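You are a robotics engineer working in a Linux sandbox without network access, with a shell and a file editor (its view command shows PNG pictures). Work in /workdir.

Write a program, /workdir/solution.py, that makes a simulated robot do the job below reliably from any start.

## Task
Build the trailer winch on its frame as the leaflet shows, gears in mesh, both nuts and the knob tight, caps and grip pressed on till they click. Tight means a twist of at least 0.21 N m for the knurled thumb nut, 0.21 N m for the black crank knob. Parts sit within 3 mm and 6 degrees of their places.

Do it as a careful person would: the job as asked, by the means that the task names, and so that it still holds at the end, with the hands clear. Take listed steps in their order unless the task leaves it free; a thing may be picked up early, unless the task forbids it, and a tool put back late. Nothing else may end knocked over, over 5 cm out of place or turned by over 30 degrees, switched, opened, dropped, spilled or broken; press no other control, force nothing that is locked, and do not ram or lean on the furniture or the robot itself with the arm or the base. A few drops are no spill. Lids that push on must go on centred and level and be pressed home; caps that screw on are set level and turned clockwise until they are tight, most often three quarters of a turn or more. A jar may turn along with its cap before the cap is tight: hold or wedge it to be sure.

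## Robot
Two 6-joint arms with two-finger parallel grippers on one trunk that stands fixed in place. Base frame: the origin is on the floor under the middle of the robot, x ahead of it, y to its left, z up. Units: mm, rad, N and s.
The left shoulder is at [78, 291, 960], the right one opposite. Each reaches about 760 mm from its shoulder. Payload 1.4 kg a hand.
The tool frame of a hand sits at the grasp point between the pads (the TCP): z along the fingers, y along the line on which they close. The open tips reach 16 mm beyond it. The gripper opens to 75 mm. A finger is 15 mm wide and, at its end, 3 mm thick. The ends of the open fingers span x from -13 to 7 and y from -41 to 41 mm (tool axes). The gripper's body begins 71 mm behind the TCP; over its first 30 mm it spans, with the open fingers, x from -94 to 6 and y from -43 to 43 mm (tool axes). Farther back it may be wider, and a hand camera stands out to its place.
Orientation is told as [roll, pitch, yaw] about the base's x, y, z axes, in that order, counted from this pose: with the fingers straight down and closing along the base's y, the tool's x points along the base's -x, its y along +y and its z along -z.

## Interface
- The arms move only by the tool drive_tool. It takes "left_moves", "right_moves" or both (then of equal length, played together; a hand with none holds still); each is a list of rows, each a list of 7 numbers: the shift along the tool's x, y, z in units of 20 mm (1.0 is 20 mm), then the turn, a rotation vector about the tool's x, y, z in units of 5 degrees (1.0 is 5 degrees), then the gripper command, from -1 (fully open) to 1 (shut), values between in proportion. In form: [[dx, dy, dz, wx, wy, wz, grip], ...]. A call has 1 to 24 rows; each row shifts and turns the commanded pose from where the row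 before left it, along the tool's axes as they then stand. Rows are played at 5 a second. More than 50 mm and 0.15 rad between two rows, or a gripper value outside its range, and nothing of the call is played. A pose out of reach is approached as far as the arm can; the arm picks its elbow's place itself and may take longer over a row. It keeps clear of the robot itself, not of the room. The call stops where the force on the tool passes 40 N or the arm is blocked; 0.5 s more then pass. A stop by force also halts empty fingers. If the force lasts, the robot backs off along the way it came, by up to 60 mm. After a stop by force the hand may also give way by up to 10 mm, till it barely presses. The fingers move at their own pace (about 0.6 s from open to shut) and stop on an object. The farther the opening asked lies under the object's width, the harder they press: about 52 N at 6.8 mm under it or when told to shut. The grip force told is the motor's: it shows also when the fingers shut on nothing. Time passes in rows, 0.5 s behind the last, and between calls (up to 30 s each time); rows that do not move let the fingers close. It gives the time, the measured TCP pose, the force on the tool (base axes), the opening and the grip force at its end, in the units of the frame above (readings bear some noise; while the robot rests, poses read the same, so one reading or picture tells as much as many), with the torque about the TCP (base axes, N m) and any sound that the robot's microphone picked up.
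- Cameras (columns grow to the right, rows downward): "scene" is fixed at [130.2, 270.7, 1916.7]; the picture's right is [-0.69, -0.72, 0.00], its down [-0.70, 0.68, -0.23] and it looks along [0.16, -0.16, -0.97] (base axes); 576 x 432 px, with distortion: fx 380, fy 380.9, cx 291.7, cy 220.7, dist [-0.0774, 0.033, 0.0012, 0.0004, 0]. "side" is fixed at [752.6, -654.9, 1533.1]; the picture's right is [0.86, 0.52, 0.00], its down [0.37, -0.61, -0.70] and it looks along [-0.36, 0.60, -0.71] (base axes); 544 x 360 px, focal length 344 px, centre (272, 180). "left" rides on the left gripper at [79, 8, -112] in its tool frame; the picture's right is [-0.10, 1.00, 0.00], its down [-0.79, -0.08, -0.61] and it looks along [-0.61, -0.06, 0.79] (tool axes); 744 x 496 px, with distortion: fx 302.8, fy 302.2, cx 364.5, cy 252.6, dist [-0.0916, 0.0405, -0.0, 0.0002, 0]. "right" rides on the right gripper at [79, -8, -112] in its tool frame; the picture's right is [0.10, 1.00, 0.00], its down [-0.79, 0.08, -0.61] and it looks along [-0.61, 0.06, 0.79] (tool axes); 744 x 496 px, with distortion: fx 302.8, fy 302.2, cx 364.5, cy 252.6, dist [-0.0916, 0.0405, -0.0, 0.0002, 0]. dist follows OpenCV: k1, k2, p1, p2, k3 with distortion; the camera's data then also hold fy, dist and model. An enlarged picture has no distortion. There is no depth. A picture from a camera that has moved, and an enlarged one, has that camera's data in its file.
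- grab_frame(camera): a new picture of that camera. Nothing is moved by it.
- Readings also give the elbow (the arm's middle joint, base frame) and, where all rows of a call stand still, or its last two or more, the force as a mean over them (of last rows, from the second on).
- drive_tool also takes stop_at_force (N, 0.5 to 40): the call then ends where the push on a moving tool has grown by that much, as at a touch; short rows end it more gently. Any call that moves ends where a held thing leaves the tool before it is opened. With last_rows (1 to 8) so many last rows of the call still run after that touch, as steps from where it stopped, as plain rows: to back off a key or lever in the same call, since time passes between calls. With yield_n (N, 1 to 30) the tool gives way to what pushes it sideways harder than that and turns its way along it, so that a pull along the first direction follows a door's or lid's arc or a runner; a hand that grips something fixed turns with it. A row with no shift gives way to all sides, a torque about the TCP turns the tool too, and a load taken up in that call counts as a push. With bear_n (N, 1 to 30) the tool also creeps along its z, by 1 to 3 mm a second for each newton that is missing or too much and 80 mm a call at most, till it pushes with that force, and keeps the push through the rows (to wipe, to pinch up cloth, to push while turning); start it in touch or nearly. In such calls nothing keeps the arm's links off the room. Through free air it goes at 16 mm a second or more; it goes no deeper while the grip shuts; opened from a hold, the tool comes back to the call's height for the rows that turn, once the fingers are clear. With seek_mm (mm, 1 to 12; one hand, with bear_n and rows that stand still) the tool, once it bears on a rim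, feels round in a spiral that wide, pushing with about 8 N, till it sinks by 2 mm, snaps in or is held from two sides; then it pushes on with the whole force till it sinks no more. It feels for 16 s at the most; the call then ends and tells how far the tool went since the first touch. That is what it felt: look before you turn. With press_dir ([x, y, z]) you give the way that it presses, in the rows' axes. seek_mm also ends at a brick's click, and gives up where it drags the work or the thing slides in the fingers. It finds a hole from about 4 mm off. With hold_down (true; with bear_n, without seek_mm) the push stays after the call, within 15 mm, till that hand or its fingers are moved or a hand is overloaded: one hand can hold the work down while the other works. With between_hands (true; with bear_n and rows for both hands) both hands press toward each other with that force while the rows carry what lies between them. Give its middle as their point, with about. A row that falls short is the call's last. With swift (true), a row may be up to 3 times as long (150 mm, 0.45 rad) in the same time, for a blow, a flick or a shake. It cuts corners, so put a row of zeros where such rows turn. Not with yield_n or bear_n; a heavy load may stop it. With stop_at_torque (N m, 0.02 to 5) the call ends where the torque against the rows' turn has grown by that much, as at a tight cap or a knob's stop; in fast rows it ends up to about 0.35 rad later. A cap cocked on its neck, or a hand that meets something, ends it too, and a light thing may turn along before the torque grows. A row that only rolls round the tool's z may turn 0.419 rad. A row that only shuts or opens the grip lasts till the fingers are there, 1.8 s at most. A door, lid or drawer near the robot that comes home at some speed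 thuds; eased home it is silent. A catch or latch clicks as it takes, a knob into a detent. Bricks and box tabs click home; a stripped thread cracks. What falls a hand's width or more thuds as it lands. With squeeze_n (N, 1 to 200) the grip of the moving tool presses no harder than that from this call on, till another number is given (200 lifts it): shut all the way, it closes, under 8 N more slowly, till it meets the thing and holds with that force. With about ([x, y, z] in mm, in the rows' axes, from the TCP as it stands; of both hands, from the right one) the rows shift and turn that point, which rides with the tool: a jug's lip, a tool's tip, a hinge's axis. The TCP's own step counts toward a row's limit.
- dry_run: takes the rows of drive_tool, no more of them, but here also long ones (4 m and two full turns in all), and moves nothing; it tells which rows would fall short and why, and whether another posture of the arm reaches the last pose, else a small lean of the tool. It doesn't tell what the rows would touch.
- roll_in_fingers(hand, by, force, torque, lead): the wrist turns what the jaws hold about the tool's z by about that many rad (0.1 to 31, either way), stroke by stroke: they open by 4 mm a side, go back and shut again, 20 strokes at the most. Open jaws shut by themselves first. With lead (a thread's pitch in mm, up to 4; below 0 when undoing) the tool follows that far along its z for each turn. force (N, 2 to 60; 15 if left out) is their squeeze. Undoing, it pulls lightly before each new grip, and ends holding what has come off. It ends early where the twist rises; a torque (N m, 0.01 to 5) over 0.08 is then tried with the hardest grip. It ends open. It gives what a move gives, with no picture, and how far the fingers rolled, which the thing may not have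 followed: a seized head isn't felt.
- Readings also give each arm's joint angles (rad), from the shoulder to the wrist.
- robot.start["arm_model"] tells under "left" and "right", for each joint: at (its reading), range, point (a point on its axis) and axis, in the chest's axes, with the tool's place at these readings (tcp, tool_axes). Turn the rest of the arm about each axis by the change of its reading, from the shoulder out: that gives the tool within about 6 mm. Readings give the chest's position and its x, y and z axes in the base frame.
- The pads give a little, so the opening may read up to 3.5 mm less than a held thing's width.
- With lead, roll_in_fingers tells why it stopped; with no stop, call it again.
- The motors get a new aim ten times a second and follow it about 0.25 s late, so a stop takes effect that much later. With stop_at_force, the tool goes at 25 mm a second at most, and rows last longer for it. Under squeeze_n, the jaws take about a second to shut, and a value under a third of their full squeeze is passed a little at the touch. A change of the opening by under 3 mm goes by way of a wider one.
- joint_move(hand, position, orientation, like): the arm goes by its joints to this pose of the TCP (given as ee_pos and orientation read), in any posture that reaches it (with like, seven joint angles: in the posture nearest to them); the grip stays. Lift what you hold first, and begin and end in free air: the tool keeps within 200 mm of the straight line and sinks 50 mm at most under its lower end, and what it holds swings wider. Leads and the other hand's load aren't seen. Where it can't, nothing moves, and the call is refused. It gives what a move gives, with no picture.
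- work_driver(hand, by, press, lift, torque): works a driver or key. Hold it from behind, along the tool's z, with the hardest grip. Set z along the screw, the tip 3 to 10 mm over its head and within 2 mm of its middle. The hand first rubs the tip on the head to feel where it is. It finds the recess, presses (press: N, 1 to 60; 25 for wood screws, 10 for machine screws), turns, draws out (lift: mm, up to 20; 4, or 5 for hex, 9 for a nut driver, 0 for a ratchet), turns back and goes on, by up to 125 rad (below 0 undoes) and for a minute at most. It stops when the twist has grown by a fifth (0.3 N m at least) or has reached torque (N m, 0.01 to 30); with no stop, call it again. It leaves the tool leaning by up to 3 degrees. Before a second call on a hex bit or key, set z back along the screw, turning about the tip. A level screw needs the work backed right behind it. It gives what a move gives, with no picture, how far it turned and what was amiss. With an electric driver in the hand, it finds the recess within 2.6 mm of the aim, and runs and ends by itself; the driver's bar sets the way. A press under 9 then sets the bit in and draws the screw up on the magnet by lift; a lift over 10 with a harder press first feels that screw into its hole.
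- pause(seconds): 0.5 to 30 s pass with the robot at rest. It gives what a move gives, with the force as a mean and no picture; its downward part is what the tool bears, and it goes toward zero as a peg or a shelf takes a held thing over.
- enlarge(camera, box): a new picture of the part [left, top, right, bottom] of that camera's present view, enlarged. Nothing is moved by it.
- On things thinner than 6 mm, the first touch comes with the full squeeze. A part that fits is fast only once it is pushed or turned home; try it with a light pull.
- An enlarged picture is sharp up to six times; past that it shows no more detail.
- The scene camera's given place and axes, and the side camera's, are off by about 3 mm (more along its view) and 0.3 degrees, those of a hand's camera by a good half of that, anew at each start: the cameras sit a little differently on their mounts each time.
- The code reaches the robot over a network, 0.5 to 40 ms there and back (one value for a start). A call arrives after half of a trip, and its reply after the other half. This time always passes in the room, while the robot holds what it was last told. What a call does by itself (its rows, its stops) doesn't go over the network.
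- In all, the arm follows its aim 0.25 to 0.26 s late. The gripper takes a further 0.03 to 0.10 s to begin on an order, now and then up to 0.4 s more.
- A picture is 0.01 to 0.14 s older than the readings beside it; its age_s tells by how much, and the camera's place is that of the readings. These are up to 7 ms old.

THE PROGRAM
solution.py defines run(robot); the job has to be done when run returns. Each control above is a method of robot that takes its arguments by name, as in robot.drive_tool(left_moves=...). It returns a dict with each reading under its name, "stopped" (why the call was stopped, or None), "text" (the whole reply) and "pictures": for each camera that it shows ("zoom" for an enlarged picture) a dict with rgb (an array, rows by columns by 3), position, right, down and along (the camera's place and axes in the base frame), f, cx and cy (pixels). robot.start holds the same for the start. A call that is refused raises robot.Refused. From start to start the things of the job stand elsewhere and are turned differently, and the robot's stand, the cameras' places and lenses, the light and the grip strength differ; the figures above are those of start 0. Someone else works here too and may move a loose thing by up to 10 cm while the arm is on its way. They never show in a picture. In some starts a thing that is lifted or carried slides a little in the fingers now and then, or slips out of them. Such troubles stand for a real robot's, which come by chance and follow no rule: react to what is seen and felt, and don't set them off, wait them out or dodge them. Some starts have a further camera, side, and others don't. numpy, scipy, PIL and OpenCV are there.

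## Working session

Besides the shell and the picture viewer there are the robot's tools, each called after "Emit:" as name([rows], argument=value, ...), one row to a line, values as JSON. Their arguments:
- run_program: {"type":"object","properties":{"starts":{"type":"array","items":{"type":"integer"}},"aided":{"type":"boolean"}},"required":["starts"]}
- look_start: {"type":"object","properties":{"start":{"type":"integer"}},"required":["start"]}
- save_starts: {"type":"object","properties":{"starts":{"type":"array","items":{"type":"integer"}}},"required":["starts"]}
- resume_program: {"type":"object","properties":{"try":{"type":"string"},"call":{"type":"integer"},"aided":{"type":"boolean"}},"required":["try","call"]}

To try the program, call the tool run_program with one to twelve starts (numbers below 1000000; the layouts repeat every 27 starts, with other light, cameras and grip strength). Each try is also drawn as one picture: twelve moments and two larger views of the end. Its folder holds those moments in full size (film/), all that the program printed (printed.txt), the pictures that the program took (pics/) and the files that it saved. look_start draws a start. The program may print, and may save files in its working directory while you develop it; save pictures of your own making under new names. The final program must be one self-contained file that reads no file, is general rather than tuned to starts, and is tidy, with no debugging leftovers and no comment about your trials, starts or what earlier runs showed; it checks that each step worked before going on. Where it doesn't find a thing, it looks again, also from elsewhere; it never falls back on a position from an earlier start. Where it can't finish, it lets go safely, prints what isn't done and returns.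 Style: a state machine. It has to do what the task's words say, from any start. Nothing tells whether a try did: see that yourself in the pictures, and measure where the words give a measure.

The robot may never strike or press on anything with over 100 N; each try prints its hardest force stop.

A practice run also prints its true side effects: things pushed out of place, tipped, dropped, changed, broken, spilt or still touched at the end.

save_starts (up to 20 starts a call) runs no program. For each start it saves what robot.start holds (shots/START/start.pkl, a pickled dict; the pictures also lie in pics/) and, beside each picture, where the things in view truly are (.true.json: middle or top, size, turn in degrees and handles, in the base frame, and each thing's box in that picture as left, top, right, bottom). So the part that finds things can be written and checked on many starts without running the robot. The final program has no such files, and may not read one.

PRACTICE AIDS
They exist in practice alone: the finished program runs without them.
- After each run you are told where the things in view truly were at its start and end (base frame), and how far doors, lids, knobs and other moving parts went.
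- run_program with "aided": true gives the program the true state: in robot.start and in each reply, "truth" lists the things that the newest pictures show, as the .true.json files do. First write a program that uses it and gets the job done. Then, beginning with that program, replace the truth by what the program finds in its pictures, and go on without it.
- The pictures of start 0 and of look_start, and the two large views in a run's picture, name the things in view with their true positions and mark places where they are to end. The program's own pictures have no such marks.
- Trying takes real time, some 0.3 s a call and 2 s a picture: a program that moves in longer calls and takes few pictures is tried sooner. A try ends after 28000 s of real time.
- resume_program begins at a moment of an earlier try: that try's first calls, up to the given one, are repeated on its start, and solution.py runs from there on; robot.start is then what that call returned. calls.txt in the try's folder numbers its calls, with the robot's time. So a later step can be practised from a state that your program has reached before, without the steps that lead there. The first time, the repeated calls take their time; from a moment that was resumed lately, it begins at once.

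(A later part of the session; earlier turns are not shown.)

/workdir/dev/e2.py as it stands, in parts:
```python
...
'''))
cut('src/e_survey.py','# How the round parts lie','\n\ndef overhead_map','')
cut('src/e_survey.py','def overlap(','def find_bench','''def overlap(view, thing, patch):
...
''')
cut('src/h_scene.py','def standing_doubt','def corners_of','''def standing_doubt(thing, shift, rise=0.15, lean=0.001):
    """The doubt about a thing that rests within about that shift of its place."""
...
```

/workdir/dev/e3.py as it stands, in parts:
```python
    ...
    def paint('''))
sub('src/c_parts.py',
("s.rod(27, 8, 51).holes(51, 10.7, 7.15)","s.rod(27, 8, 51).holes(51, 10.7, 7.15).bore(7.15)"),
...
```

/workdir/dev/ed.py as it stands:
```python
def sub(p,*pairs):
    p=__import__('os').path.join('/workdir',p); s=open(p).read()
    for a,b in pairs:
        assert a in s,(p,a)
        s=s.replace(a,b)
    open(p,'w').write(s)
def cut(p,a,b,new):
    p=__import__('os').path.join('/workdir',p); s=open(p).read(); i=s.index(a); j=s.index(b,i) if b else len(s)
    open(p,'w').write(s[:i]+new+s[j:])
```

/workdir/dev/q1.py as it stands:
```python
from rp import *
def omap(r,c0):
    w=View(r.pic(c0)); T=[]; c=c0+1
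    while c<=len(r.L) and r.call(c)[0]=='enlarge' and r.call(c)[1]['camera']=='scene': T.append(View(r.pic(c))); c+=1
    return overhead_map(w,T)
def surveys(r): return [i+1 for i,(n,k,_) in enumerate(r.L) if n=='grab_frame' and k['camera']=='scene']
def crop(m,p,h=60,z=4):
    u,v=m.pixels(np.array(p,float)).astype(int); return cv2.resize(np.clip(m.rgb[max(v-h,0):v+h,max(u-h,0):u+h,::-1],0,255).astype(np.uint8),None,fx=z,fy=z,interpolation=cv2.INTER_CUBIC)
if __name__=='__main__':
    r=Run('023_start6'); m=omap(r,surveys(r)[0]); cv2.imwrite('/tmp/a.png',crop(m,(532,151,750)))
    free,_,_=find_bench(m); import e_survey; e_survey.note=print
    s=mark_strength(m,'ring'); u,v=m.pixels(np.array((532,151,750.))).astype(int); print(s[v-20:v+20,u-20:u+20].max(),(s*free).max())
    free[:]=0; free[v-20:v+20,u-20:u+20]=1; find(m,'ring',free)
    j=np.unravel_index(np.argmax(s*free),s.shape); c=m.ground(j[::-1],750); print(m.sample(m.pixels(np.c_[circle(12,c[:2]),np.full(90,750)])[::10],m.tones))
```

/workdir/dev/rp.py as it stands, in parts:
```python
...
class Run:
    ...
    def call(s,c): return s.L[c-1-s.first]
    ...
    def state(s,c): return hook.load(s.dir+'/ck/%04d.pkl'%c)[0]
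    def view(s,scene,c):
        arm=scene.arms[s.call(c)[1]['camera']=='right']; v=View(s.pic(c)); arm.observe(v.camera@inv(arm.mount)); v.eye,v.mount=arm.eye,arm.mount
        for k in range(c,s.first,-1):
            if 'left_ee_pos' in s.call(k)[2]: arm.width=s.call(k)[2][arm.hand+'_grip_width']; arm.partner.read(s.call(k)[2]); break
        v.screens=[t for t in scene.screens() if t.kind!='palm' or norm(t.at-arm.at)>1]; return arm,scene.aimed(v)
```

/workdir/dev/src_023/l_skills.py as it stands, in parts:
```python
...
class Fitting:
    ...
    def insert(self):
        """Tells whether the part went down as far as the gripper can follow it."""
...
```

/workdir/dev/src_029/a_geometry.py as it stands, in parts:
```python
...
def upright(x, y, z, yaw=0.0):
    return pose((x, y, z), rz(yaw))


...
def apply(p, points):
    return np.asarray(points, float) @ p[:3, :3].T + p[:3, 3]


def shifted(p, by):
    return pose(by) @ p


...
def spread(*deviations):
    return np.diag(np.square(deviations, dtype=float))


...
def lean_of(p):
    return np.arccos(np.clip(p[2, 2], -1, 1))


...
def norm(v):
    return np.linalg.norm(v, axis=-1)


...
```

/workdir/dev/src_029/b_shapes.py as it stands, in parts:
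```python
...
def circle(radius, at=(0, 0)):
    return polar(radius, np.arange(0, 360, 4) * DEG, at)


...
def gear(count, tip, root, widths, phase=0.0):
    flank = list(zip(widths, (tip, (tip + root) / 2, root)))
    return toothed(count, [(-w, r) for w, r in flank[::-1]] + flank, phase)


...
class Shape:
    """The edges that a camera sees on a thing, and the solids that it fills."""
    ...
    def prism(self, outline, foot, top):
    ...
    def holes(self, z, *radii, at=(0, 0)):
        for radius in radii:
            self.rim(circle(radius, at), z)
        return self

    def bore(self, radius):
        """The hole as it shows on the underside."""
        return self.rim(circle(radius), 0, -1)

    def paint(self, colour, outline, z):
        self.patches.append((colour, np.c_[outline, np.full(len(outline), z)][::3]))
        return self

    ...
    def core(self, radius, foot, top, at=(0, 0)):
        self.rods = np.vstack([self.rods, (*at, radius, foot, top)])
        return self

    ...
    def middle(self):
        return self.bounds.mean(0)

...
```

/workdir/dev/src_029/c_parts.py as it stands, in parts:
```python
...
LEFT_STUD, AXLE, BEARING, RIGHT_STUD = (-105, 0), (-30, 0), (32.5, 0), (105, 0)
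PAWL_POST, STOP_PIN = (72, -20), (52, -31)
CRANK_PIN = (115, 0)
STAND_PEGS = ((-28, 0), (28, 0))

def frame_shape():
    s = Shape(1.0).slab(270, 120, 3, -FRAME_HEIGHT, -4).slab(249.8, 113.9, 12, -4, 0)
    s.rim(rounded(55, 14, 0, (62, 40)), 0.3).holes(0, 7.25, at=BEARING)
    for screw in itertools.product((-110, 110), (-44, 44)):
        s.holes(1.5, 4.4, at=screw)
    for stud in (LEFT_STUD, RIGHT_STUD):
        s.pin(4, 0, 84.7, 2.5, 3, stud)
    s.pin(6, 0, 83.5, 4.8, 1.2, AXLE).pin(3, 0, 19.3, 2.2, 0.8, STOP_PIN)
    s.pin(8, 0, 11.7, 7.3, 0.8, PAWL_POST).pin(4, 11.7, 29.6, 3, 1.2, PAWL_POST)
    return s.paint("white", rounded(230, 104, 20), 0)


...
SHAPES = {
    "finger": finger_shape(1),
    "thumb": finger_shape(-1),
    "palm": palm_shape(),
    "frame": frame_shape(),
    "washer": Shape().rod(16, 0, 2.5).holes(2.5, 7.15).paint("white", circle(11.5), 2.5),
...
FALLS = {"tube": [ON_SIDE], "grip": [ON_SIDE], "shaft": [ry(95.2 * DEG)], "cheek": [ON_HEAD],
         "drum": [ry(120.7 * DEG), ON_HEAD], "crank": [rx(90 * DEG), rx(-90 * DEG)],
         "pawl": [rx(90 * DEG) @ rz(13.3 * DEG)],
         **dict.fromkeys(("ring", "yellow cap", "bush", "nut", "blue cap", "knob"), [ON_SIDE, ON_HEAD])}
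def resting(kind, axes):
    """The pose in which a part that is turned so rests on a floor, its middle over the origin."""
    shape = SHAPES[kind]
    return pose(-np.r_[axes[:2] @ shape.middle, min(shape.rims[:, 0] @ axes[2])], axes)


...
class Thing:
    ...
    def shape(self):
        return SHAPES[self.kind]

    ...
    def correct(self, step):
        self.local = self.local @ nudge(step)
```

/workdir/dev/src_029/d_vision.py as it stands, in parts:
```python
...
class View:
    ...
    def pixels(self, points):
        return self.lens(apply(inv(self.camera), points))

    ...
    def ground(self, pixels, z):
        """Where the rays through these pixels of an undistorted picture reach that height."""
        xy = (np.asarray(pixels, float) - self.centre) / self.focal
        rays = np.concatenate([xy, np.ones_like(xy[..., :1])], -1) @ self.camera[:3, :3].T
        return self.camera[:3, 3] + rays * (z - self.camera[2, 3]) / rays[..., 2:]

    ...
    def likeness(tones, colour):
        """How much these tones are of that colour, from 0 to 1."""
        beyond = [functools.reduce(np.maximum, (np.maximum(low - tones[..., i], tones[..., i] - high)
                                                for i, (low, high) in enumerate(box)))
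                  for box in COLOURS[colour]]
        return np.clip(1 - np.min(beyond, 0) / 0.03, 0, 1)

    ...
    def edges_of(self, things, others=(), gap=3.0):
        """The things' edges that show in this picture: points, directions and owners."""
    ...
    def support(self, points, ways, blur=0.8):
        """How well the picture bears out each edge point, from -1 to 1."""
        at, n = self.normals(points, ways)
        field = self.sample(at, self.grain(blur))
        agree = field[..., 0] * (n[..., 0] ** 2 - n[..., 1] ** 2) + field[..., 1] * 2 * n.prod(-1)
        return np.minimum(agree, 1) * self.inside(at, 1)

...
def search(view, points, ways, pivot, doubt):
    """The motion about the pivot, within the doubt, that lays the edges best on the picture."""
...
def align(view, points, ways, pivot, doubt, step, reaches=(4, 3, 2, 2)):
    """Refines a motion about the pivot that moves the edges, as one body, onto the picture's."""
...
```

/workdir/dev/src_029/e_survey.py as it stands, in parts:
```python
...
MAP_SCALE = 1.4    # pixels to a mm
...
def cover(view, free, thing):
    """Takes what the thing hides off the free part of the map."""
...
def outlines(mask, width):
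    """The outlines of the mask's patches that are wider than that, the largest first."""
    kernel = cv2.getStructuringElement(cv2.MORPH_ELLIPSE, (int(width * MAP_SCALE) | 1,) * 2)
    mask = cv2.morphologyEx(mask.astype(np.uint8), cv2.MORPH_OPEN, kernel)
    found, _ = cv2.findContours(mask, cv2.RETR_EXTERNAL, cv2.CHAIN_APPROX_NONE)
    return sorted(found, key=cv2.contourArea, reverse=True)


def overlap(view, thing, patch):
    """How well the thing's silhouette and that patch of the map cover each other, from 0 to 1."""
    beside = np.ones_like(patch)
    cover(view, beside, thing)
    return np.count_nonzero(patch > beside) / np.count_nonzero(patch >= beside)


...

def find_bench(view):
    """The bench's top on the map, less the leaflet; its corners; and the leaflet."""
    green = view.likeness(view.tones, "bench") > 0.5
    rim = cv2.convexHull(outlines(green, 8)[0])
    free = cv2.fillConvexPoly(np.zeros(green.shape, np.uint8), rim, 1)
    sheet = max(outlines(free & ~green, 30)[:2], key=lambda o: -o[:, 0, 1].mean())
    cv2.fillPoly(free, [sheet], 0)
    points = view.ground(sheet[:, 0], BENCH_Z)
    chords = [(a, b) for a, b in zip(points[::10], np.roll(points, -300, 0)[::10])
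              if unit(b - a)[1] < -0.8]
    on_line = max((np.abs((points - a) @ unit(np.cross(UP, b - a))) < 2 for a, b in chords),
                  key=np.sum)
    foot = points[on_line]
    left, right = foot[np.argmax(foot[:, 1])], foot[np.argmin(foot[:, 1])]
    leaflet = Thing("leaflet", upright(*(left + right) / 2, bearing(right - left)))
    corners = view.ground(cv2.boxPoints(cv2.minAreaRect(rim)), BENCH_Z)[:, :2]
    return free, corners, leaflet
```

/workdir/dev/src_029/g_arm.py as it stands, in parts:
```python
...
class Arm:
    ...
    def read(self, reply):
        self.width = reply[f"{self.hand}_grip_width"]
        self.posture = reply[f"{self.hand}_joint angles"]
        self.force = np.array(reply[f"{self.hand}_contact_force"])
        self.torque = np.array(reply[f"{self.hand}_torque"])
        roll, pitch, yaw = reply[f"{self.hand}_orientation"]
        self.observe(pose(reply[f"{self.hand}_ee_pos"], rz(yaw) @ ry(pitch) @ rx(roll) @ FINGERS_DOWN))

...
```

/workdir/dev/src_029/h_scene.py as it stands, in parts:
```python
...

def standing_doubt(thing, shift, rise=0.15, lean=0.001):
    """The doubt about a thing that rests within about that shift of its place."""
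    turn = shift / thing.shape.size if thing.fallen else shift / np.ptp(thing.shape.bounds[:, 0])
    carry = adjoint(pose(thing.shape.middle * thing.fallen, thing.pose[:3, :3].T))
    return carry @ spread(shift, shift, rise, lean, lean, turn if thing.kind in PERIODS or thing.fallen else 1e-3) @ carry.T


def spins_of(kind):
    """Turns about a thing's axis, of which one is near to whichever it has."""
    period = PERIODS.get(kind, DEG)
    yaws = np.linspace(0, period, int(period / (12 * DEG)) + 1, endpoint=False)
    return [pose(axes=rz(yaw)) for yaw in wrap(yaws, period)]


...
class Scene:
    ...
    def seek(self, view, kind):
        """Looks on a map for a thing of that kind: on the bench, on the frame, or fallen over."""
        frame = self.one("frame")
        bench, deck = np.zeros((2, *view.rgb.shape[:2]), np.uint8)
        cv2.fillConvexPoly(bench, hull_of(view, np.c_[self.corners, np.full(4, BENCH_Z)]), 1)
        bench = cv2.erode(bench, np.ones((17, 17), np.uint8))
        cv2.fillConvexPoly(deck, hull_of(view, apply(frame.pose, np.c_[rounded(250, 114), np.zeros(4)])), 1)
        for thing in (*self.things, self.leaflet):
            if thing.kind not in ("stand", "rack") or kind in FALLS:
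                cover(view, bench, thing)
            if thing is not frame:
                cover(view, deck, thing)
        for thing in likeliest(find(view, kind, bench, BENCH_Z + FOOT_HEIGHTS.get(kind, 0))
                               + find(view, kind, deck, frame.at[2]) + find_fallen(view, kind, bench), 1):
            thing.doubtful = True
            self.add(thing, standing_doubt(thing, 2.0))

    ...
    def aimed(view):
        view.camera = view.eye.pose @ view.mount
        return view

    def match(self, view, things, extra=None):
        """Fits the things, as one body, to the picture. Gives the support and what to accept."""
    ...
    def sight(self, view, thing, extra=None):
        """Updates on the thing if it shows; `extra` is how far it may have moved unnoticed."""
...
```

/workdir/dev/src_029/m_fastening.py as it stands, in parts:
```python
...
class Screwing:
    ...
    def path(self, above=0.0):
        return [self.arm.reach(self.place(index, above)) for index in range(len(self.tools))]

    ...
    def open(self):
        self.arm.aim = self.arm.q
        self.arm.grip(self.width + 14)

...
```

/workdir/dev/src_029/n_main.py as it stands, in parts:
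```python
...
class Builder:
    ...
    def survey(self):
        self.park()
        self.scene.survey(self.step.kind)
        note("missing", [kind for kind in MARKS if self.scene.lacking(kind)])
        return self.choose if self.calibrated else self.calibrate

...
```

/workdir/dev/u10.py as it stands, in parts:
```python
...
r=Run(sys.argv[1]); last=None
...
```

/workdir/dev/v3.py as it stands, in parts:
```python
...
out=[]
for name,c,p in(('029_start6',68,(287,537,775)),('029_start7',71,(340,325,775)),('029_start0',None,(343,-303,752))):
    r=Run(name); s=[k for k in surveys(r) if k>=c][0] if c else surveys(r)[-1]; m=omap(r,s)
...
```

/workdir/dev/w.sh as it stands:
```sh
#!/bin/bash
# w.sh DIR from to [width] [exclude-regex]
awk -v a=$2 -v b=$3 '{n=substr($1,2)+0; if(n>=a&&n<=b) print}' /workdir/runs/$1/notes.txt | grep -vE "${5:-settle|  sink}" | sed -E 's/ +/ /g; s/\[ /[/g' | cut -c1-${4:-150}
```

View /workdir/view/k001.png

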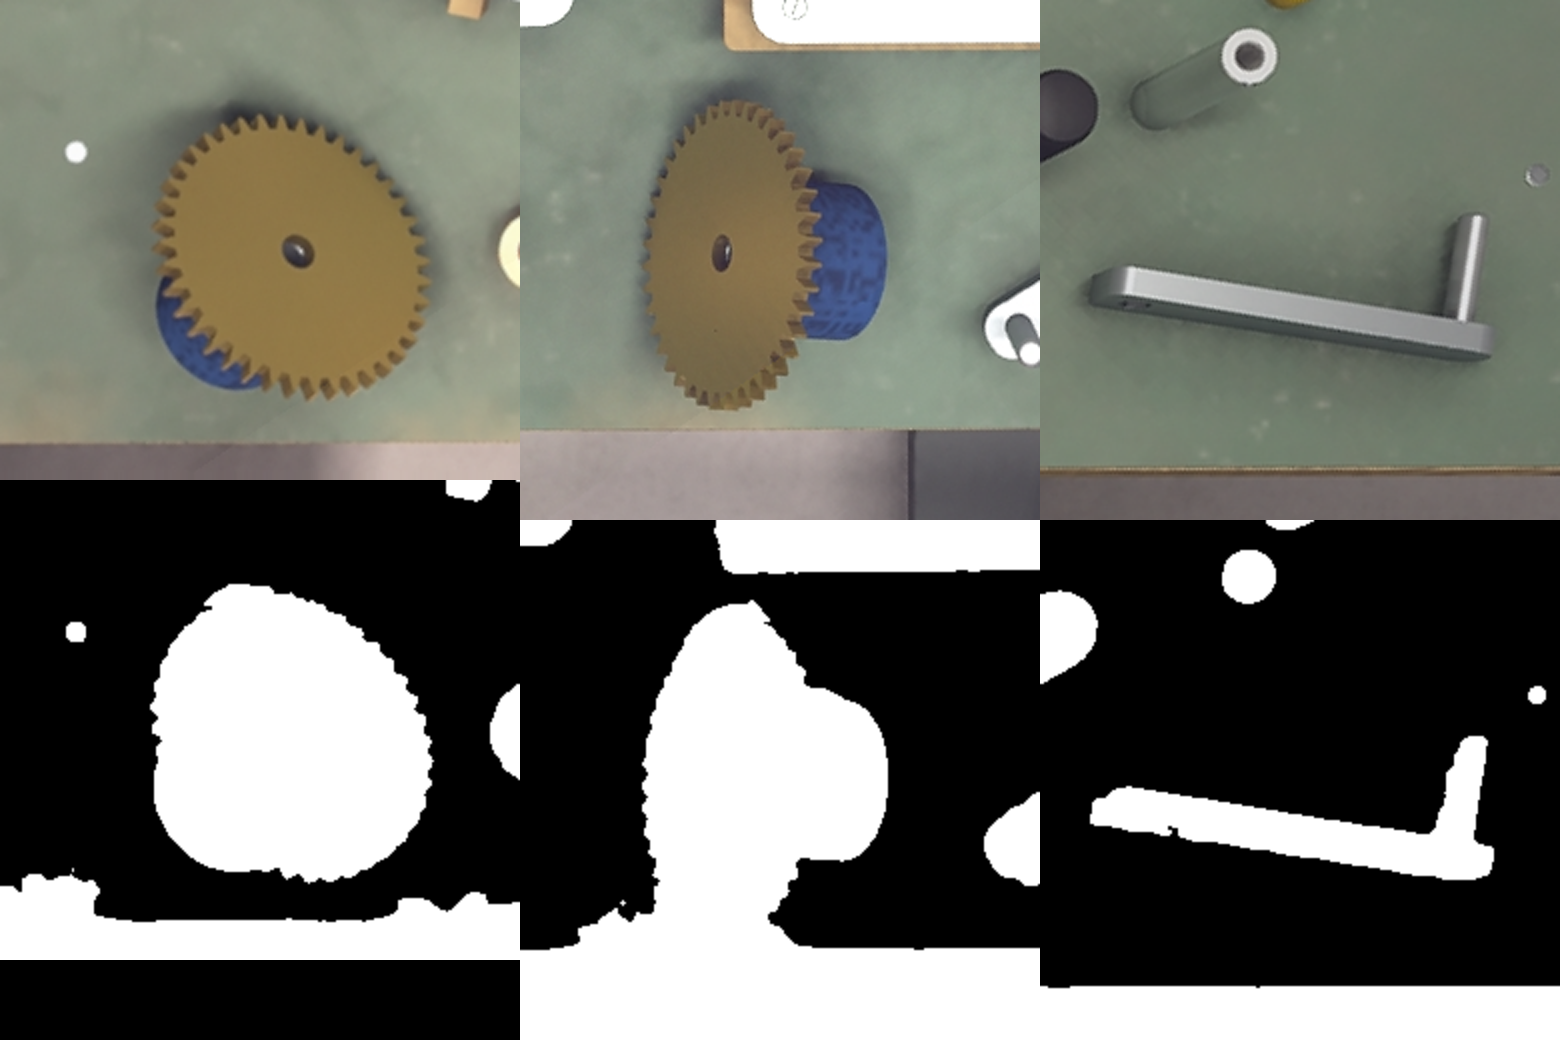

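```bash
cd /workdir/dev; cat ed.py; cat u10.py; cat > v4.py <<'E'
"""seek on all stored re-surveys"""
from q1 import *
import e_survey,h_scene,re,time
from multiprocessing import Pool
def truth(r,c,kind):
    for k in range(c+16,0,-1):
        t=[x for x in (r.call(k)[2].get('truth') or []) if kind.split()[0] in x['name'] and ('cap' in kind)==('cap' in x['name']) and not(kind=='crank' and ('knob' in x['name'] or 'grip' in x['name']))] if k<=len(r.L) else []
        if t: return [x.get('middle') for x in t]
def job(a):
    name,c,kind=a; r=Run(name); b=r.state(c); sc=b.scene
    s=[k for k in surveys(r) if k>c]
    if not s: return ''
    m=omap(r,s[0]); sc.overhead=lambda:m; L=[]
    lk=e_survey.likeliest
    def spy(found,n): L.append(found); return lk(found,n)
    h_scene.likeliest=spy; t0=time.time()
    sc.survey(kind); F=sorted(L[-1 if kind not in PAIRS else -2],key=lambda f:-f[0]); seen={}
    for mm,t in F: seen.setdefault((round(lean_of(t.pose)/DEG),*(t.middle[:2]//30)),(round(float(mm),2),round(lean_of(t.pose)/DEG),*map(int,t.middle[:2])))
    return '%s %d %s %s truth %s %.0fs'%(name[4:],c,kind,list(seen.values())[:4],truth(r,s[0],kind),time.time()-t0)
J=[]
for name in sys.argv[1:]:
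    n={}
    for l in open('/workdir/runs/%s/notes.txt'%name):
        m=re.match(r'\[(\d+) \d+\] CHECKPOINT survey (.*)',l)
        if m and int(m[1])>5:
            n[m[2]]=n.get(m[2],0)+1
            if n[m[2]]<=(1 if m[2]=='drum' else 4): J.append((name,int(m[1]),m[2].strip()))
with Pool(2) as p:
    for o in p.imap(job,J): print(o.replace(', ',' '))
E
python3 v4.py 029_start{0,1,2,3,4,5,6,7,8} 2>&1 | tee /tmp/v4_old.txt | cut -c1-170
```

```text
def sub(p,*pairs):
    p=__import__('os').path.join('/workdir',p); s=open(p).read()
    for a,b in pairs:
        assert a in s,(p,a)
        s=s.replace(a,b)
    open(p,'w').write(s)
def cut(p,a,b,new):
    p=__import__('os').path.join('/workdir',p); s=open(p).read(); i=s.index(a); j=s.index(b,i) if b else len(s)
    open(p,'w').write(s[:i]+new+s[j:])
from rp import *
r=Run(sys.argv[1]); last=None
for c in range(int(sys.argv[2]),min(int(sys.argv[3]),len(r.L))+1):
    T=r.call(c)[2].get('truth') or []
    now=[(g['name'][-5:],*map(int,g['centre']),int(g['yaw']),*map(int,g['foot_top_z'])) for g in T if any(k in g['name'] for k in sys.argv[4:])]
    if now and now!=last: print(c,now); last=now
start0 71 bush [(0.33 90 317 -161) (0.15 180 319 -164) (0.13 90 281 529) (0.11 180 281 530)] truth [None] 8s
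start0 120 bush [(0.62 0 339 158) (0.4 180 340 158) (0.15 90 338 159) (0.11 90 282 530)] truth [None] 8s
start0 190 crank [(0.27 0 421 107) (0.24 0 421 216) (0.2 0 511 107) (0.17 0 511 217)] truth [None] 12s
start0 227 crank [(0.27 0 421 107) (0.24 0 421 216) (0.2 0 511 107) (0.17 0 511 217)] truth [None] 12s
start0 262 crank [(0.27 0 421 107) (0.24 0 421 216) (0.2 0 511 107) (0.17 0 511 217)] truth [None] 12s
start0 304 crank [(0.27 0 421 107) (0.24 0 421 216) (0.2 0 511 107) (0.17 0 511 217)] truth [None] 12s
start1 69 nut [(0.51 0 616 -389) (0.4 180 616 -390) (0.36 90 337 -236) (0.22 90 617 -386)] truth [None None] 10s
start1 123 nut [(0.54 0 358 -97) (0.51 0 616 -389) (0.5 180 358 -97) (0.4 180 616 -390)] truth [None None] 9s
start1 172 nut [(0.51 0 616 -389) (0.4 180 616 -390) (0.33 90 411 -198) (0.22 90 616 -386)] truth [None None] 10s
start1 223 nut [(0.55 0 354 -98) (0.51 0 616 -389) (0.41 180 353 -98) (0.4 180 616 -390)] truth [None None] 10s
start1 304 pawl [(0.52 90 396 -219) (0.15 90 352 292) (0.11 90 285 377) (0.11 90 288 572)] truth [None] 8s
start1 346 pawl [(0.51 90 385 -214) (0.15 90 352 292) (0.12 90 287 573) (0.12 90 285 377)] truth [None] 8s
start1 384 pawl [(0.58 0 383 -222) (0.25 90 386 -220) (0.15 90 352 292) (0.12 90 287 572)] truth [None] 8s
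start2 68 ring [(0.38 90 535 20) (0.13 90 225 378) (0.11 0 393 -58) (0.11 90 340 83)] truth [None] 8s
start2 122 ring [(0.36 180 276 -123) (0.18 0 277 -123) (0.13 90 278 -122) (0.12 90 225 377)] truth [None] 8s
start2 171 ring [(0.32 90 277 -454) (0.13 180 277 -460) (0.13 90 226 377) (0.13 90 343 83)] truth [None] 8s
start2 214 ring [(0.37 0 277 -458) (0.29 180 277 -457) (0.16 90 279 -450) (0.16 90 279 -449)] truth [None] 8s
start2 274 yellow cap [(0.65 0 564 -474) (0.39 180 564 -473) (0.33 90 564 -472) (0.26 0 453 -69)] truth [None] 7s
start3 71 yellow cap [(0.48 90 334 -374) (0.35 0 333 -374) (0.33 180 334 -374) (0.25 0 503 -23)] truth [None] 7s
start3 118 yellow cap [(0.63 0 473 -416) (0.4 180 473 -416) (0.37 90 473 -415) (0.25 0 503 -23)] truth [None] 7s
start3 184 nut [(0.55 0 590 -155) (0.45 0 567 -279) (0.41 180 591 -155) (0.37 180 568 -280)] truth [None None] 10s
start4 69 blue cap [(0.51 90 335 -277) (0.3 0 334 -278) (0.25 180 337 -279) (0.01 0 423 282)] truth None 7s
start4 121 blue cap [(0.56 0 334 -19) (0.52 180 334 -18) (0.29 90 332 -19) (0.04 90 842 484)] truth None 8s
start4 175 blue cap [(0.47 90 339 -19) (0.23 180 340 -19) (0.2 0 340 -19) (0.01 0 423 282)] truth None 7s
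start4 229 blue cap [(0.72 0 313 77) (0.4 180 312 78) (0.27 90 312 77) (0.01 0 423 282)] truth None 7s
start4 298 ring [(0.34 0 355 319) (0.29 180 355 319) (0.15 90 348 316) (0.15 90 341 463)] truth [None] 8s
start5 68 knob [(0.3 90 343 -277) (0.15 180 345 -280) (0.13 90 262 525) (0.11 90 262 722)] truth [None] 8s
start5 121 knob [(0.53 0 312 87) (0.47 180 314 86) (0.21 90 311 85) (0.13 90 262 524)] truth [None] 8s
start5 173 knob [(0.34 90 343 -279) (0.15 180 345 -280) (0.12 90 262 525) (0.11 90 262 721)] truth [None] 8s
start5 221 knob [(0.61 0 319 77) (0.42 180 321 76) (0.22 90 317 75) (0.12 90 262 526)] truth [None] 8s
start5 291 bush [(0.66 0 506 425) (0.42 180 507 427) (0.31 90 507 427) (0.12 90 263 523)] truth [None] 8s
start6 68 drum [(0.2 180 288 527) (0.19 121 277 529) (0.03 121 236 210) (0.03 121 238 209)] truth [None None] 9s
start6 494 cheek [(0.35 0 328 474) (0.05 0 393 159) (0.04 0 434 -33) (0.04 0 438 155)] truth [None] 8s
start6 524 cheek [(0.35 0 328 470) (0.05 0 393 159) (0.04 0 434 -33) (0.04 0 438 155)] truth [None] 8s
start6 550 cheek [(0.36 0 330 438) (0.04 0 393 159) (0.04 0 434 -33) (0.04 0 438 155)] truth [None] 10s
start6 587 cheek [(0.31 0 329 438) (0.04 0 393 159) (0.04 0 434 -33) (0.04 0 438 155)] truth [None] 9s
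start7 71 drum [(0.15 121 330 335) (0.13 180 339 344) (0.13 121 337 329) (0.12 180 327 332)] truth [None None] 11s
start8 66 cheek [(0.47 0 366 287) (0.46 180 365 287) (0.04 0 443 248) (0.04 0 446 58)] truth [None] 7s
start8 111 cheek [(0.53 0 347 -30) (0.47 180 346 -28) (0.04 0 443 247) (0.04 0 446 58)] truth [None] 7s
start8 183 drum [(0.37 0 551 393) (0.21 180 543 388) (0.2 121 549 395) (0.2 180 542 392)] truth [None None] 9s
start8 251 knob [(0.57 0 397 -282) (0.39 180 398 -281) (0.22 90 397 -279) (0.16 90 275 517)] truth [None] 7s
```

```bash
cd /workdir/dev; cat > /tmp/e.py <<'E'
import sys; sys.path.insert(0,'/workdir/dev')
from ed import *
sub('src/c_parts.py',("PAWL_POST, STOP_PIN = (72, -20), (52, -31)\n","PAWL_POST, STOP_PIN = (72, -20), (52, -31)\nSCREWS = tuple(itertools.product((-110, 110), (-44, 44)))\n"),
 ("for screw in itertools.product((-110, 110), (-44, 44)):","for screw in SCREWS:"))
s=open('/workdir/src/h_scene.py').read(); i=s.index('def standing_doubt'); j=s.index('def spins_of'); sd=s[i:j]
cut('src/h_scene.py','def standing_doubt','def spins_of','')
cut('src/e_survey.py','def overlap','def find_bench',sd+'''def lay_on(view, thing, mask, reach):
    """Shifts the thing, by up to `reach` pixels, until its silhouette best fills a patch of the mask.

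    Gives how well it does so, up to 1.
    """
    beside = np.ones_like(mask)
    cover(view, beside, thing)
    x, y, width, height = cv2.boundingRect(1 - beside)
    if not width:
        return 0.0
    inner = np.pad(1 - beside[y:y + height, x:x + width], 8).astype(np.float32)
    outer = cv2.dilate(inner, None, iterations=8) - inner
    middle = np.array([x + width / 2, y + height / 2]) - 0.5
    window = cv2.getRectSubPix(mask, inner.shape[::-1] + 2 * reach, middle, patchType=cv2.CV_32F)
    matches = cv2.matchTemplate(window, inner / inner.sum() - outer / outer.sum(), cv2.TM_CCORR)
    _, match, _, at = cv2.minMaxLoc(matches)
    before, after = view.ground([middle, middle + at - reach], thing.middle[2])
    thing.local = shifted(thing.local, after - before)
    return match


def find_fallen(view, kind, free):
    """What may be parts of that kind that have fallen over, each with its merit."""
    size, found = SHAPES[kind].size, []
    odd = free & (cv2.blur(view.likeness(view.tones, "bench"), (3, 3)) < 0.3)
    for outline, axes in itertools.product(outlines(odd, 7)[:12], FALLS.get(kind, [])):
        corner, extent = np.reshape(cv2.boundingRect(outline), (2, 2))
        if norm(extent) < 0.7 * size * MAP_SCALE:
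            continue
        rest = resting(kind, axes)
        middle = view.ground(corner + extent / 2, BENCH_Z + Thing(kind, rest).middle[2])
        guesses = [Thing(kind, upright(*middle[:2], BENCH_Z, yaw) @ rest)
                   for yaw in np.arange(0, 2 * np.pi, min(0.26, 10 / size))]
        for thing in sorted(guesses, key=lambda guess: -lay_on(view, guess, odd, extent // 2))[:4]:
            points, ways, _ = view.edges_of([thing], gap=1.5)
            if len(points) > 12:
                doubt = standing_doubt(thing, 1.5) + spread(0, 0, 0, 0, 0, 3 / size)
                fit = align(view, points, ways, thing.pose, doubt, search(view, points, ways, thing.pose, doubt))
                thing.correct(fit.step)
                found.append(((0.2 + 0.6 * fit.support) * lay_on(view, thing, odd, 0 * extent), thing))
    return found


''')
sub('src/h_scene.py',("""        for thing in (*self.things, self.leaflet):
""","""        for mark in view.pixels(apply(frame.pose, [(*at, 0) for at in (BEARING, *SCREWS)])):
            cv2.circle(deck, np.rint(mark).astype(int), 7, 0, -1)
        for thing in (*self.things, self.leaflet):
"""))
sub('src/e_survey.py',("turn = shift / thing.shape.size if","turn = 2 * shift / thing.shape.size if"))
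sub('dev/v4.py',("x.get('middle')","[int(v) for v in x['centre']]"))
E
python3 /tmp/e.py; python3 v4.py 029_start{0,1,2,3,4,5,6,7,8} 2>&1 | cut -c1-160
```

```text
start0 71 bush [(0.34 90 317 -161) (0.16 90 327 495) (0.14 180 320 -164) (0.1 180 280 718)] truth [[317 -162 754]] 8s
start0 120 bush [(0.62 0 339 158) (0.38 180 340 158) (0.17 90 340 149) (0.16 90 328 493)] truth [[340 158 746]] 8s
start0 190 crank [(0.46 90 343 -301) (0.46 90 344 -297) (0.26 90 306 -280) (0.09 0 455 145)] truth [[343 -303 752]] 10s
start0 227 crank [(0.49 90 344 -300) (0.46 90 344 -297) (0.26 90 306 -279) (0.09 0 455 144)] truth [[343 -303 752]] 11s
start0 262 crank [(0.47 90 344 -299) (0.46 90 343 -301) (0.27 90 305 -282) (0.09 0 455 145)] truth [[343 -303 752]] 11s
start0 304 crank [(0.47 90 344 -299) (0.46 90 343 -301) (0.27 90 305 -282) (0.09 0 455 145)] truth [[343 -303 752]] 12s
start1 69 nut [(0.51 0 616 -389) (0.4 180 616 -390) (0.37 90 337 -236) (0.37 89 338 -236)] truth [[337 -235 755] [616 -388 747]] 11s
start1 123 nut [(0.54 0 358 -97) (0.51 0 616 -389) (0.5 180 358 -97) (0.4 180 616 -390)] truth [[356 -96 747] [616 -388 747]] 11s
start1 172 nut [(0.51 0 616 -389) (0.4 180 616 -390) (0.34 89 411 -198) (0.34 90 411 -198)] truth [[410 -197 755] [616 -388 747]] 12s
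start1 223 nut [(0.55 0 354 -98) (0.51 0 616 -389) (0.41 180 353 -98) (0.4 180 616 -390)] truth [[353 -97 747] [616 -388 747]] 11s
start1 304 pawl [(0.54 90 396 -219) (0.16 90 356 291) (0.14 90 835 575) (0.11 90 387 42)] truth [[395 -219 746]] 8s
start1 346 pawl [(0.54 90 385 -214) (0.16 90 356 291) (0.14 90 836 574) (0.1 90 280 371)] truth [[384 -214 746]] 8s
start1 384 pawl [(0.58 0 383 -222) (0.29 90 384 -222) (0.25 91 382 -223) (0.15 90 355 291)] truth [[382 -221 745]] 9s
start2 68 ring [(0.41 90 535 20) (0.39 89 535 20) (0.12 90 226 377) (0.11 0 393 -58)] truth [[542 17 757]] 10s
start2 122 ring [(0.27 180 276 -123) (0.18 0 277 -123) (0.13 90 279 -114) (0.11 90 284 -131)] truth [[284 -128 752]] 10s
start2 171 ring [(0.35 90 277 -454) (0.13 180 276 -457) (0.12 90 226 377) (0.11 0 393 -58)] truth [[284 -460 758]] 10s
start2 214 ring [(0.37 0 277 -458) (0.24 180 277 -457) (0.12 90 226 377) (0.12 90 287 -454)] truth [[284 -463 745]] 9s
start2 274 yellow cap [(0.65 0 564 -474) (0.39 180 564 -473) (0.33 90 563 -473) (0.26 0 453 -69)] truth [[573 -479 746]] 9s
start3 71 yellow cap [(0.48 90 334 -374) (0.48 91 334 -374) (0.45 89 334 -374) (0.35 0 333 -374)] truth [[339 -375 748]] 8s
start3 118 yellow cap [(0.63 0 473 -416) (0.4 180 473 -416) (0.36 90 473 -415) (0.34 89 473 -415)] truth [[479 -417 746]] 8s
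start3 184 nut [(0.55 0 590 -155) (0.45 0 567 -279) (0.41 180 591 -155) (0.37 180 568 -280)] truth [[595 -154 747] [572 -279 747]] 13s
start4 69 blue cap [(0.51 90 335 -277) (0.51 91 335 -277) (0.45 89 335 -277) (0.3 0 334 -278)] truth None 9s
start4 121 blue cap [(0.56 0 334 -19) (0.53 180 334 -18) (0.3 91 332 -19) (0.29 90 332 -16)] truth None 9s
start4 175 blue cap [(0.51 90 339 -19) (0.49 89 339 -19) (0.23 180 340 -19) (0.2 0 340 -19)] truth None 8s
start4 229 blue cap [(0.72 0 313 77) (0.4 180 312 78) (0.28 90 312 77) (0.17 90 335 464)] truth None 8s
start4 298 ring [(0.34 0 355 319) (0.24 180 354 319) (0.14 90 341 464) (0.14 91 340 464)] truth [[352 313 745]] 9s
start5 68 knob [(0.31 90 342 -278) (0.15 180 345 -278) (0.12 90 261 526) (0.09 90 265 310)] truth [[355 -281 757]] 10s
start5 121 knob [(0.53 0 312 87) (0.48 180 313 87) (0.2 90 311 86) (0.12 90 262 527)] truth [[328 85 748]] 9s
start5 173 knob [(0.35 90 343 -279) (0.15 180 348 -280) (0.12 90 262 527) (0.1 90 265 307)] truth [[356 -282 757]] 8s
start5 221 knob [(0.61 0 319 77) (0.42 180 321 76) (0.21 90 315 74) (0.12 90 262 527)] truth [[332 74 748]] 9s
start5 291 bush [(0.66 0 506 425) (0.41 180 507 427) (0.3 90 507 427) (0.12 90 269 729)] truth [[519 425 746]] 9s
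start6 68 drum [(0.23 121 279 536) (0.16 180 289 526) (0.09 121 801 607) (0.09 121 867 505)] truth [[287 537 775] [689 400 746]] 9s
start6 494 cheek [(0.35 0 328 474) (0.25 180 330 472) (0.08 180 877 521) (0.08 180 811 623)] truth [[338 473 750]] 9s
start6 524 cheek [(0.35 0 328 470) (0.23 180 330 468) (0.08 180 877 521) (0.08 180 811 623)] truth [[339 438 748]] 10s
start6 550 cheek [(0.36 0 330 438) (0.18 180 332 436) (0.08 180 877 521) (0.08 180 811 623)] truth [[340 436 747]] 10s
start6 587 cheek [(0.31 0 329 438) (0.17 180 332 436) (0.08 180 877 521) (0.08 180 811 622)] truth [[340 436 747]] 10s
start7 71 drum [(0.21 121 341 324) (0.14 121 342 339) (0.13 180 350 333) (0.11 121 915 -327)] truth [[340 325 775] [590 435 746]] 11s
start8 66 cheek [(0.47 0 366 287) (0.35 180 365 287) (0.04 0 443 248) (0.04 0 446 58)] truth [[367 294 746]] 7s
start8 111 cheek [(0.53 0 347 -30) (0.46 180 346 -28) (0.04 0 443 247) (0.04 0 446 58)] truth [[349 -24 746]] 9s
start8 183 drum [(0.37 0 551 393) (0.2 180 539 389) (0.14 121 551 393) (0.0 0 427 50)] truth [[555 401 765] [345 -21 746]] 9s
start8 251 knob [(0.57 0 397 -282) (0.4 180 399 -283) (0.21 90 397 -279) (0.15 90 275 518)] truth [[401 -277 748]] 9s
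```

```bash
cd /workdir/dev; cat > v5.py <<'E'
from q1 import *
import e_survey
out=[]
for name,c,p in(('029_start6',68,(287,537,775)),('029_start7',71,(340,325,775))):
    r=Run(name); sc=r.state(c).scene; m=omap(r,[k for k in surveys(r) if k>c][0]); sc.overhead=lambda:m; sc.survey('drum'); t=sc.one('drum')
    for k in range(2):
        h,z=100,4; a=crop(m,p,h,z); u,v=m.pixels(np.array(p,float)).astype(int)
        P,W,_=m.edges_of([t],gap=1.5); print(len(P),m.support(P,W).mean(),lean_of(t.pose)/DEG,t.floor)
        for q in (m.pixels(P)-(u-h,v-h)+.5)*z: cv2.circle(a,q.astype(int),1,(0,0,255),-1)
        out.append(a)
        d=standing_doubt(t,1.5,.5,.03)+spread(0,0,0,0,0,.04); f=align(m,P,W,t.pose,d,search(m,P,W,t.pose,d)); t.correct(f.step)
cv2.imwrite('../view/k002.png',np.vstack([np.hstack(out[:2]),np.hstack(out[2:])]))
E
python3 v5.py
```

```text
1146 0.2515820227334736 120.75456286941092 739.8995930793085
1144 0.2797822181780135 119.8384211418211 738.8449508262902
1112 0.16894162207629593 120.7292246156672 739.9107367610475
1110 0.19256850588293106 119.899826199683 738.7751302508489
```

View /workdir/view/k002.png

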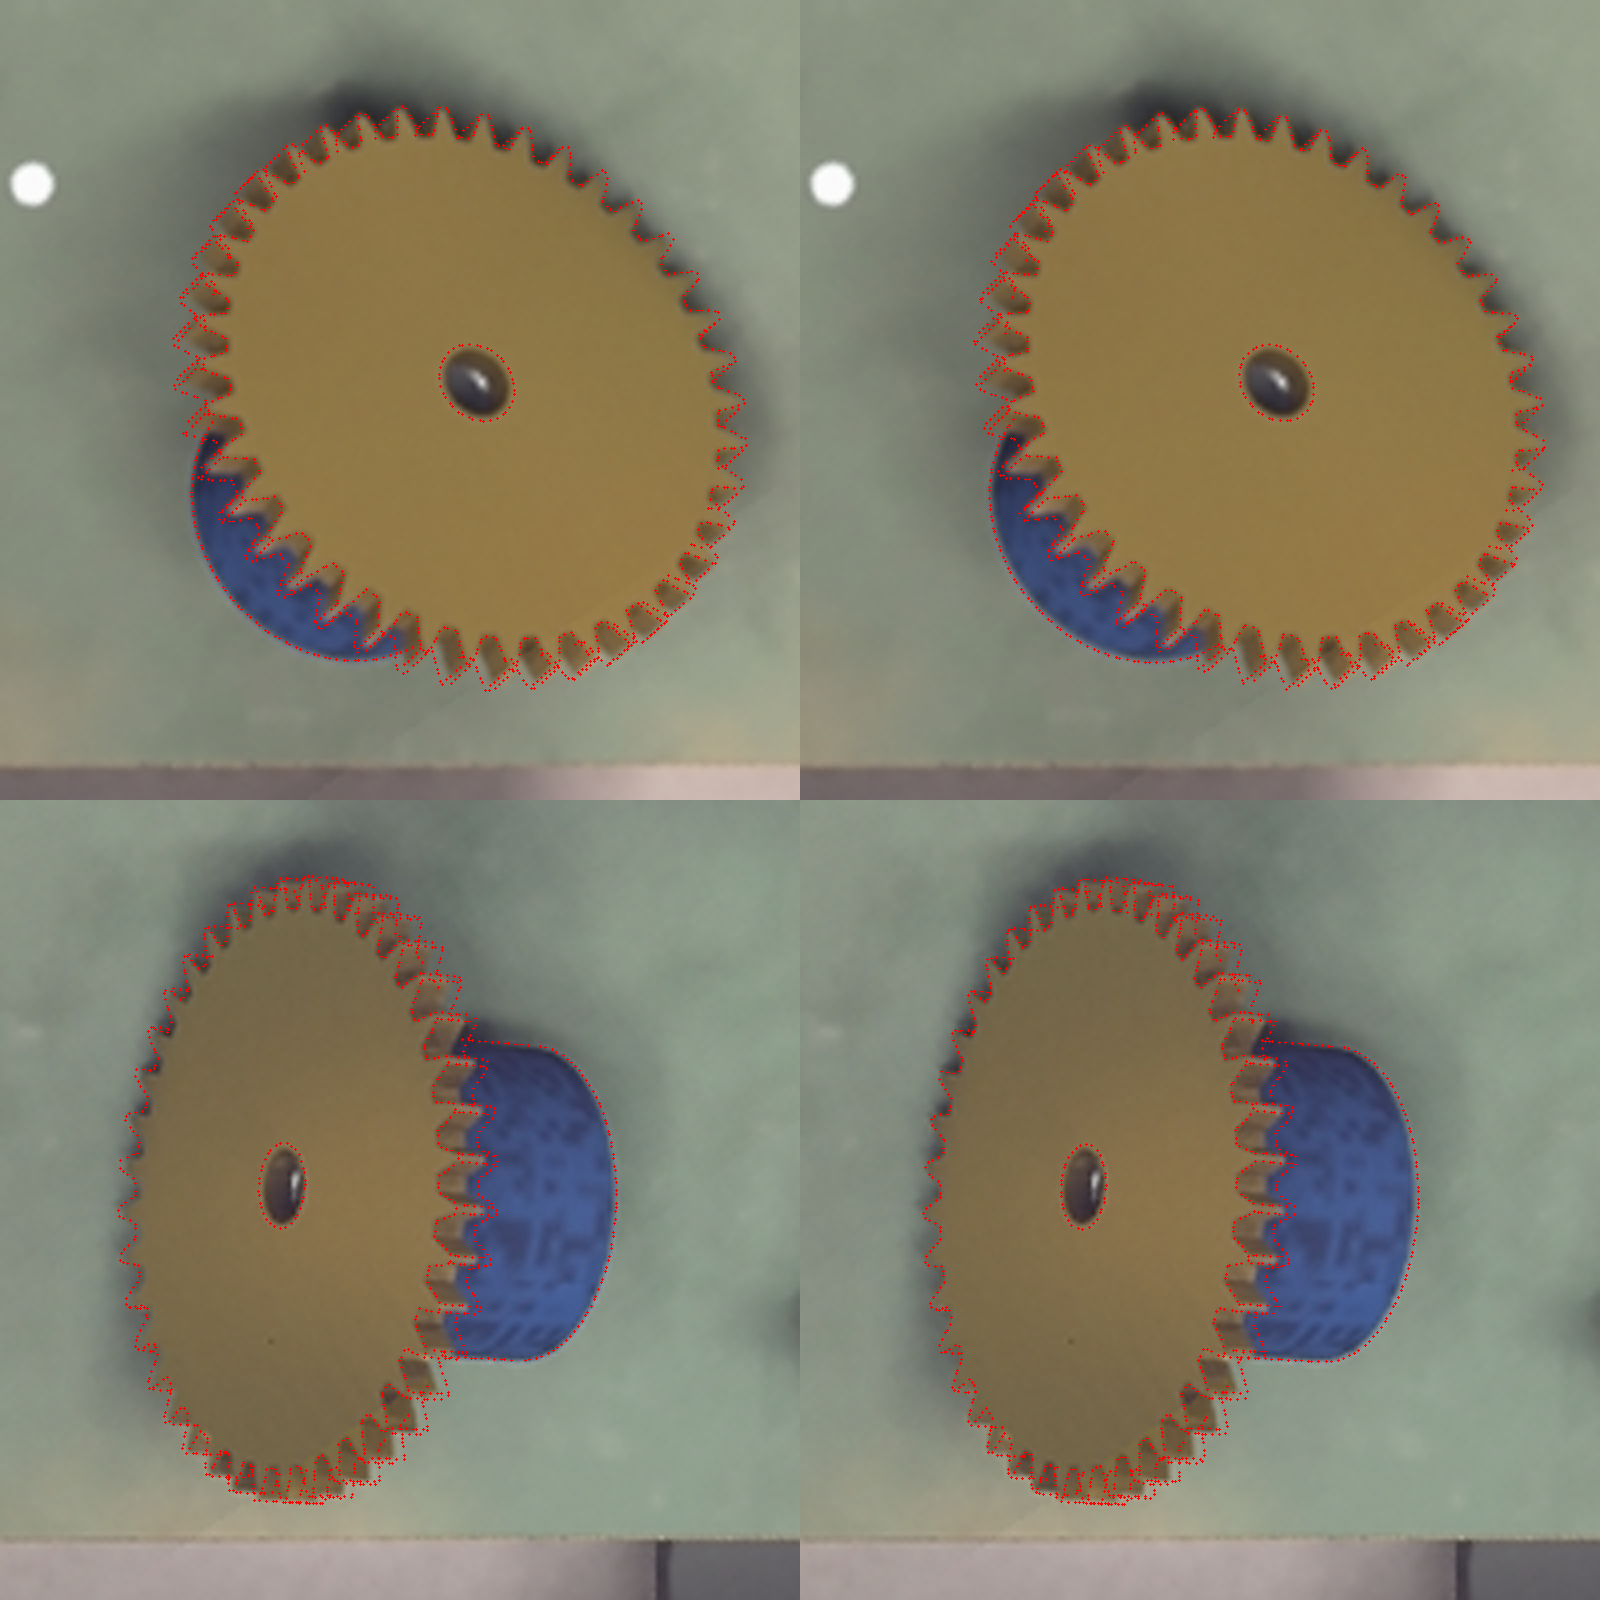

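```bash
cd /workdir/dev; cat > v6.py <<'E'
from q1 import *
def shp(th,top,tip):
    s = Shape().prism(gear(40, tip, 47, (0.08, 0.205, 0.32)), 0, th).core(47, 0, th)
    s.rod(27, th, top).holes(top, 10.7, 7.15).bore(6.5)
    return s.paint("brass", circle(41), th).paint("blue", circle(19), top)
C=[]
for name,c in(('029_start6',68),('029_start7',71)):
    r=Run(name); sc=r.state(c).scene; m=omap(r,[k for k in surveys(r) if k>c][0]); sc.overhead=lambda:m; sc.survey('drum'); C.append((m,sc.one('drum').pose,[]))
for name,c,ks in(('029_start6',45,(44,45,48,51)),('029_start7',47,(46,47,50,53))):
    r=Run(name)
    for k in range(c-2,c+12):
        if k in r.files and r.call(k)[0]=='enlarge':
            sc=r.state(c).scene; a,v=r.view(sc,k); t=sc.one('drum')
            if sc.sight(v,t)>.2: C.append((sc.aimed(v),t.pose,[s for s in v.screens if s is not t]))
for a in((8,51,52.5),(7,51,52.5),(6,51,52.5),(6,50,52.5),(7,50,52.5),(8,51,52),(7,51,52),(6,51,52)):
    SHAPES['drum']=shp(*a); o=[]
    for m,p,scr in C:
        t=Thing('drum',p.copy())
        for k in range(2):
            P,W,_=m.edges_of([t],scr,gap=2); d=standing_doubt(t,1,1,.02)+spread(0,0,0,0,0,.01); f=align(m,P,W,t.pose,d,search(m,P,W,t.pose,d)); t.correct(f.step)
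        o.append(f.support)
    print(a,np.round(o,2))
E
python3 v6.py; cd ..; bash dev/w.sh 029_start1 322 346 170 'settle|  sink|route|find ' | head -30
```

```text
(8, 51, 52.5) [0.29 0.21 0.34 0.33 0.33 0.3  0.32 0.31 0.34 0.29]
(7, 51, 52.5) [0.33 0.25 0.38 0.37 0.36 0.32 0.34 0.33 0.34 0.3 ]
(6, 51, 52.5) [0.35 0.28 0.42 0.41 0.42 0.38 0.41 0.41 0.41 0.35]
(6, 50, 52.5) [0.36 0.28 0.37 0.37 0.36 0.35 0.36 0.36 0.36 0.34]
(7, 50, 52.5) [0.34 0.25 0.35 0.36 0.34 0.31 0.32 0.31 0.33 0.3 ]
(8, 51, 52) [0.3  0.22 0.23 0.25 0.27 0.22 0.3  0.28 0.29 0.28]
(7, 51, 52) [0.34 0.27 0.37 0.37 0.34 0.29 0.34 0.33 0.32 0.29]
(6, 51, 52) [0.35 0.29 0.37 0.37 0.36 0.33 0.36 0.36 0.35 0.32]
[323 469] fallen pawl [(np.float64(0.52), array([396., -220., 746.]), 90), (np.float64(0.52), array([396., -220., 746.]), 90), (np.float64(0.41), array([397., -220., 746.
[323 469] missing []
[323 469] CHECKPOINT choose pawl
[323 469] CHECKPOINT examine pawl
[324 469] vantage right moves 1.18
[329 490] RESTS pawl [(76, 90, -66), (69, 90, -81), (67, 90, -51), (40, 90, -96), (0, 90, 174)] first (76, 90, -66)
[329 490] fit ['pawl'] 268 sup 0.49 odd 1.1 [0.45 -0.81 -0.81 -0.49 -2.81 0.18] 
[329 490] fit ['pawl'] 268 sup 0.49 odd 1.1 [0.45 -0.81 -0.81 -0.49 -2.81 0.18] 
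[330 490] fit ['pawl'] 268 sup 0.50 odd 0.8 [0.34 -0.79 -0.4 -0.09 -1.71 0.18] 
[330 490] fit ['pawl'] 268 sup 0.50 odd 0.9 [0.37 -0.79 -0.17 -0.04 -1.54 0.13] wide
[330 490] TRUTH pawl err [0.81 -1.62 -0.16] yaw 12.0 [395.0, -219.0, 746.0] [732.0, 759.0] lean 90.0
[330 490] CHECKPOINT fetch pawl
[330 490] righting right 26 cost 1.1 ['tilt 35 q [-0.13 1.02 1.51 1.04 0.54 1.06]', 'tilt 47 q [-0.39 0.71 2.07 -0.37 0.2 -0.07]'] lean 8 [405.63 -211.25 748.98] [498. -4
[335 509] fit ['pawl'] 233 sup 0.75 odd 6.4 [0.39 -1.03 0.44 0.92 -0.06 -1.86] 
[335 509] fit ['pawl'] 233 sup 0.76 odd 1.8 [0.33 -1.03 0.49 0.92 0.35 -1.88] wide
[335 509] TRUTH pawl err [0.71 -0.85 -0.12] yaw 13.1 [395.0, -219.0, 746.0] [732.0, 759.0] lean 90.0
[338 512] fit ['pawl'] 233 sup 0.73 odd 3.7 [0.24 -0.15 0.49 0.94 0.43 -0.65] 
[338 512] fit ['pawl'] 233 sup 0.73 odd 2.1 [0.27 -0.14 0.39 1. 0.37 -0.68] wide
[338 512] TRUTH pawl err [0.76 -0.75 -0.14] yaw 13.4 [395.0, -219.0, 746.0] [732.0, 759.0] lean 90.0
[342 518] take err [0.5 -0.33 0.25]
[343 520] width 21.8 of 44 [14.66 2.09 -9.33]
[343 520] MISHAP Lost('the fingers missed the pawl') 
[343 520] CHECKPOINT recover pawl
[346 524] CHECKPOINT survey pawl
```

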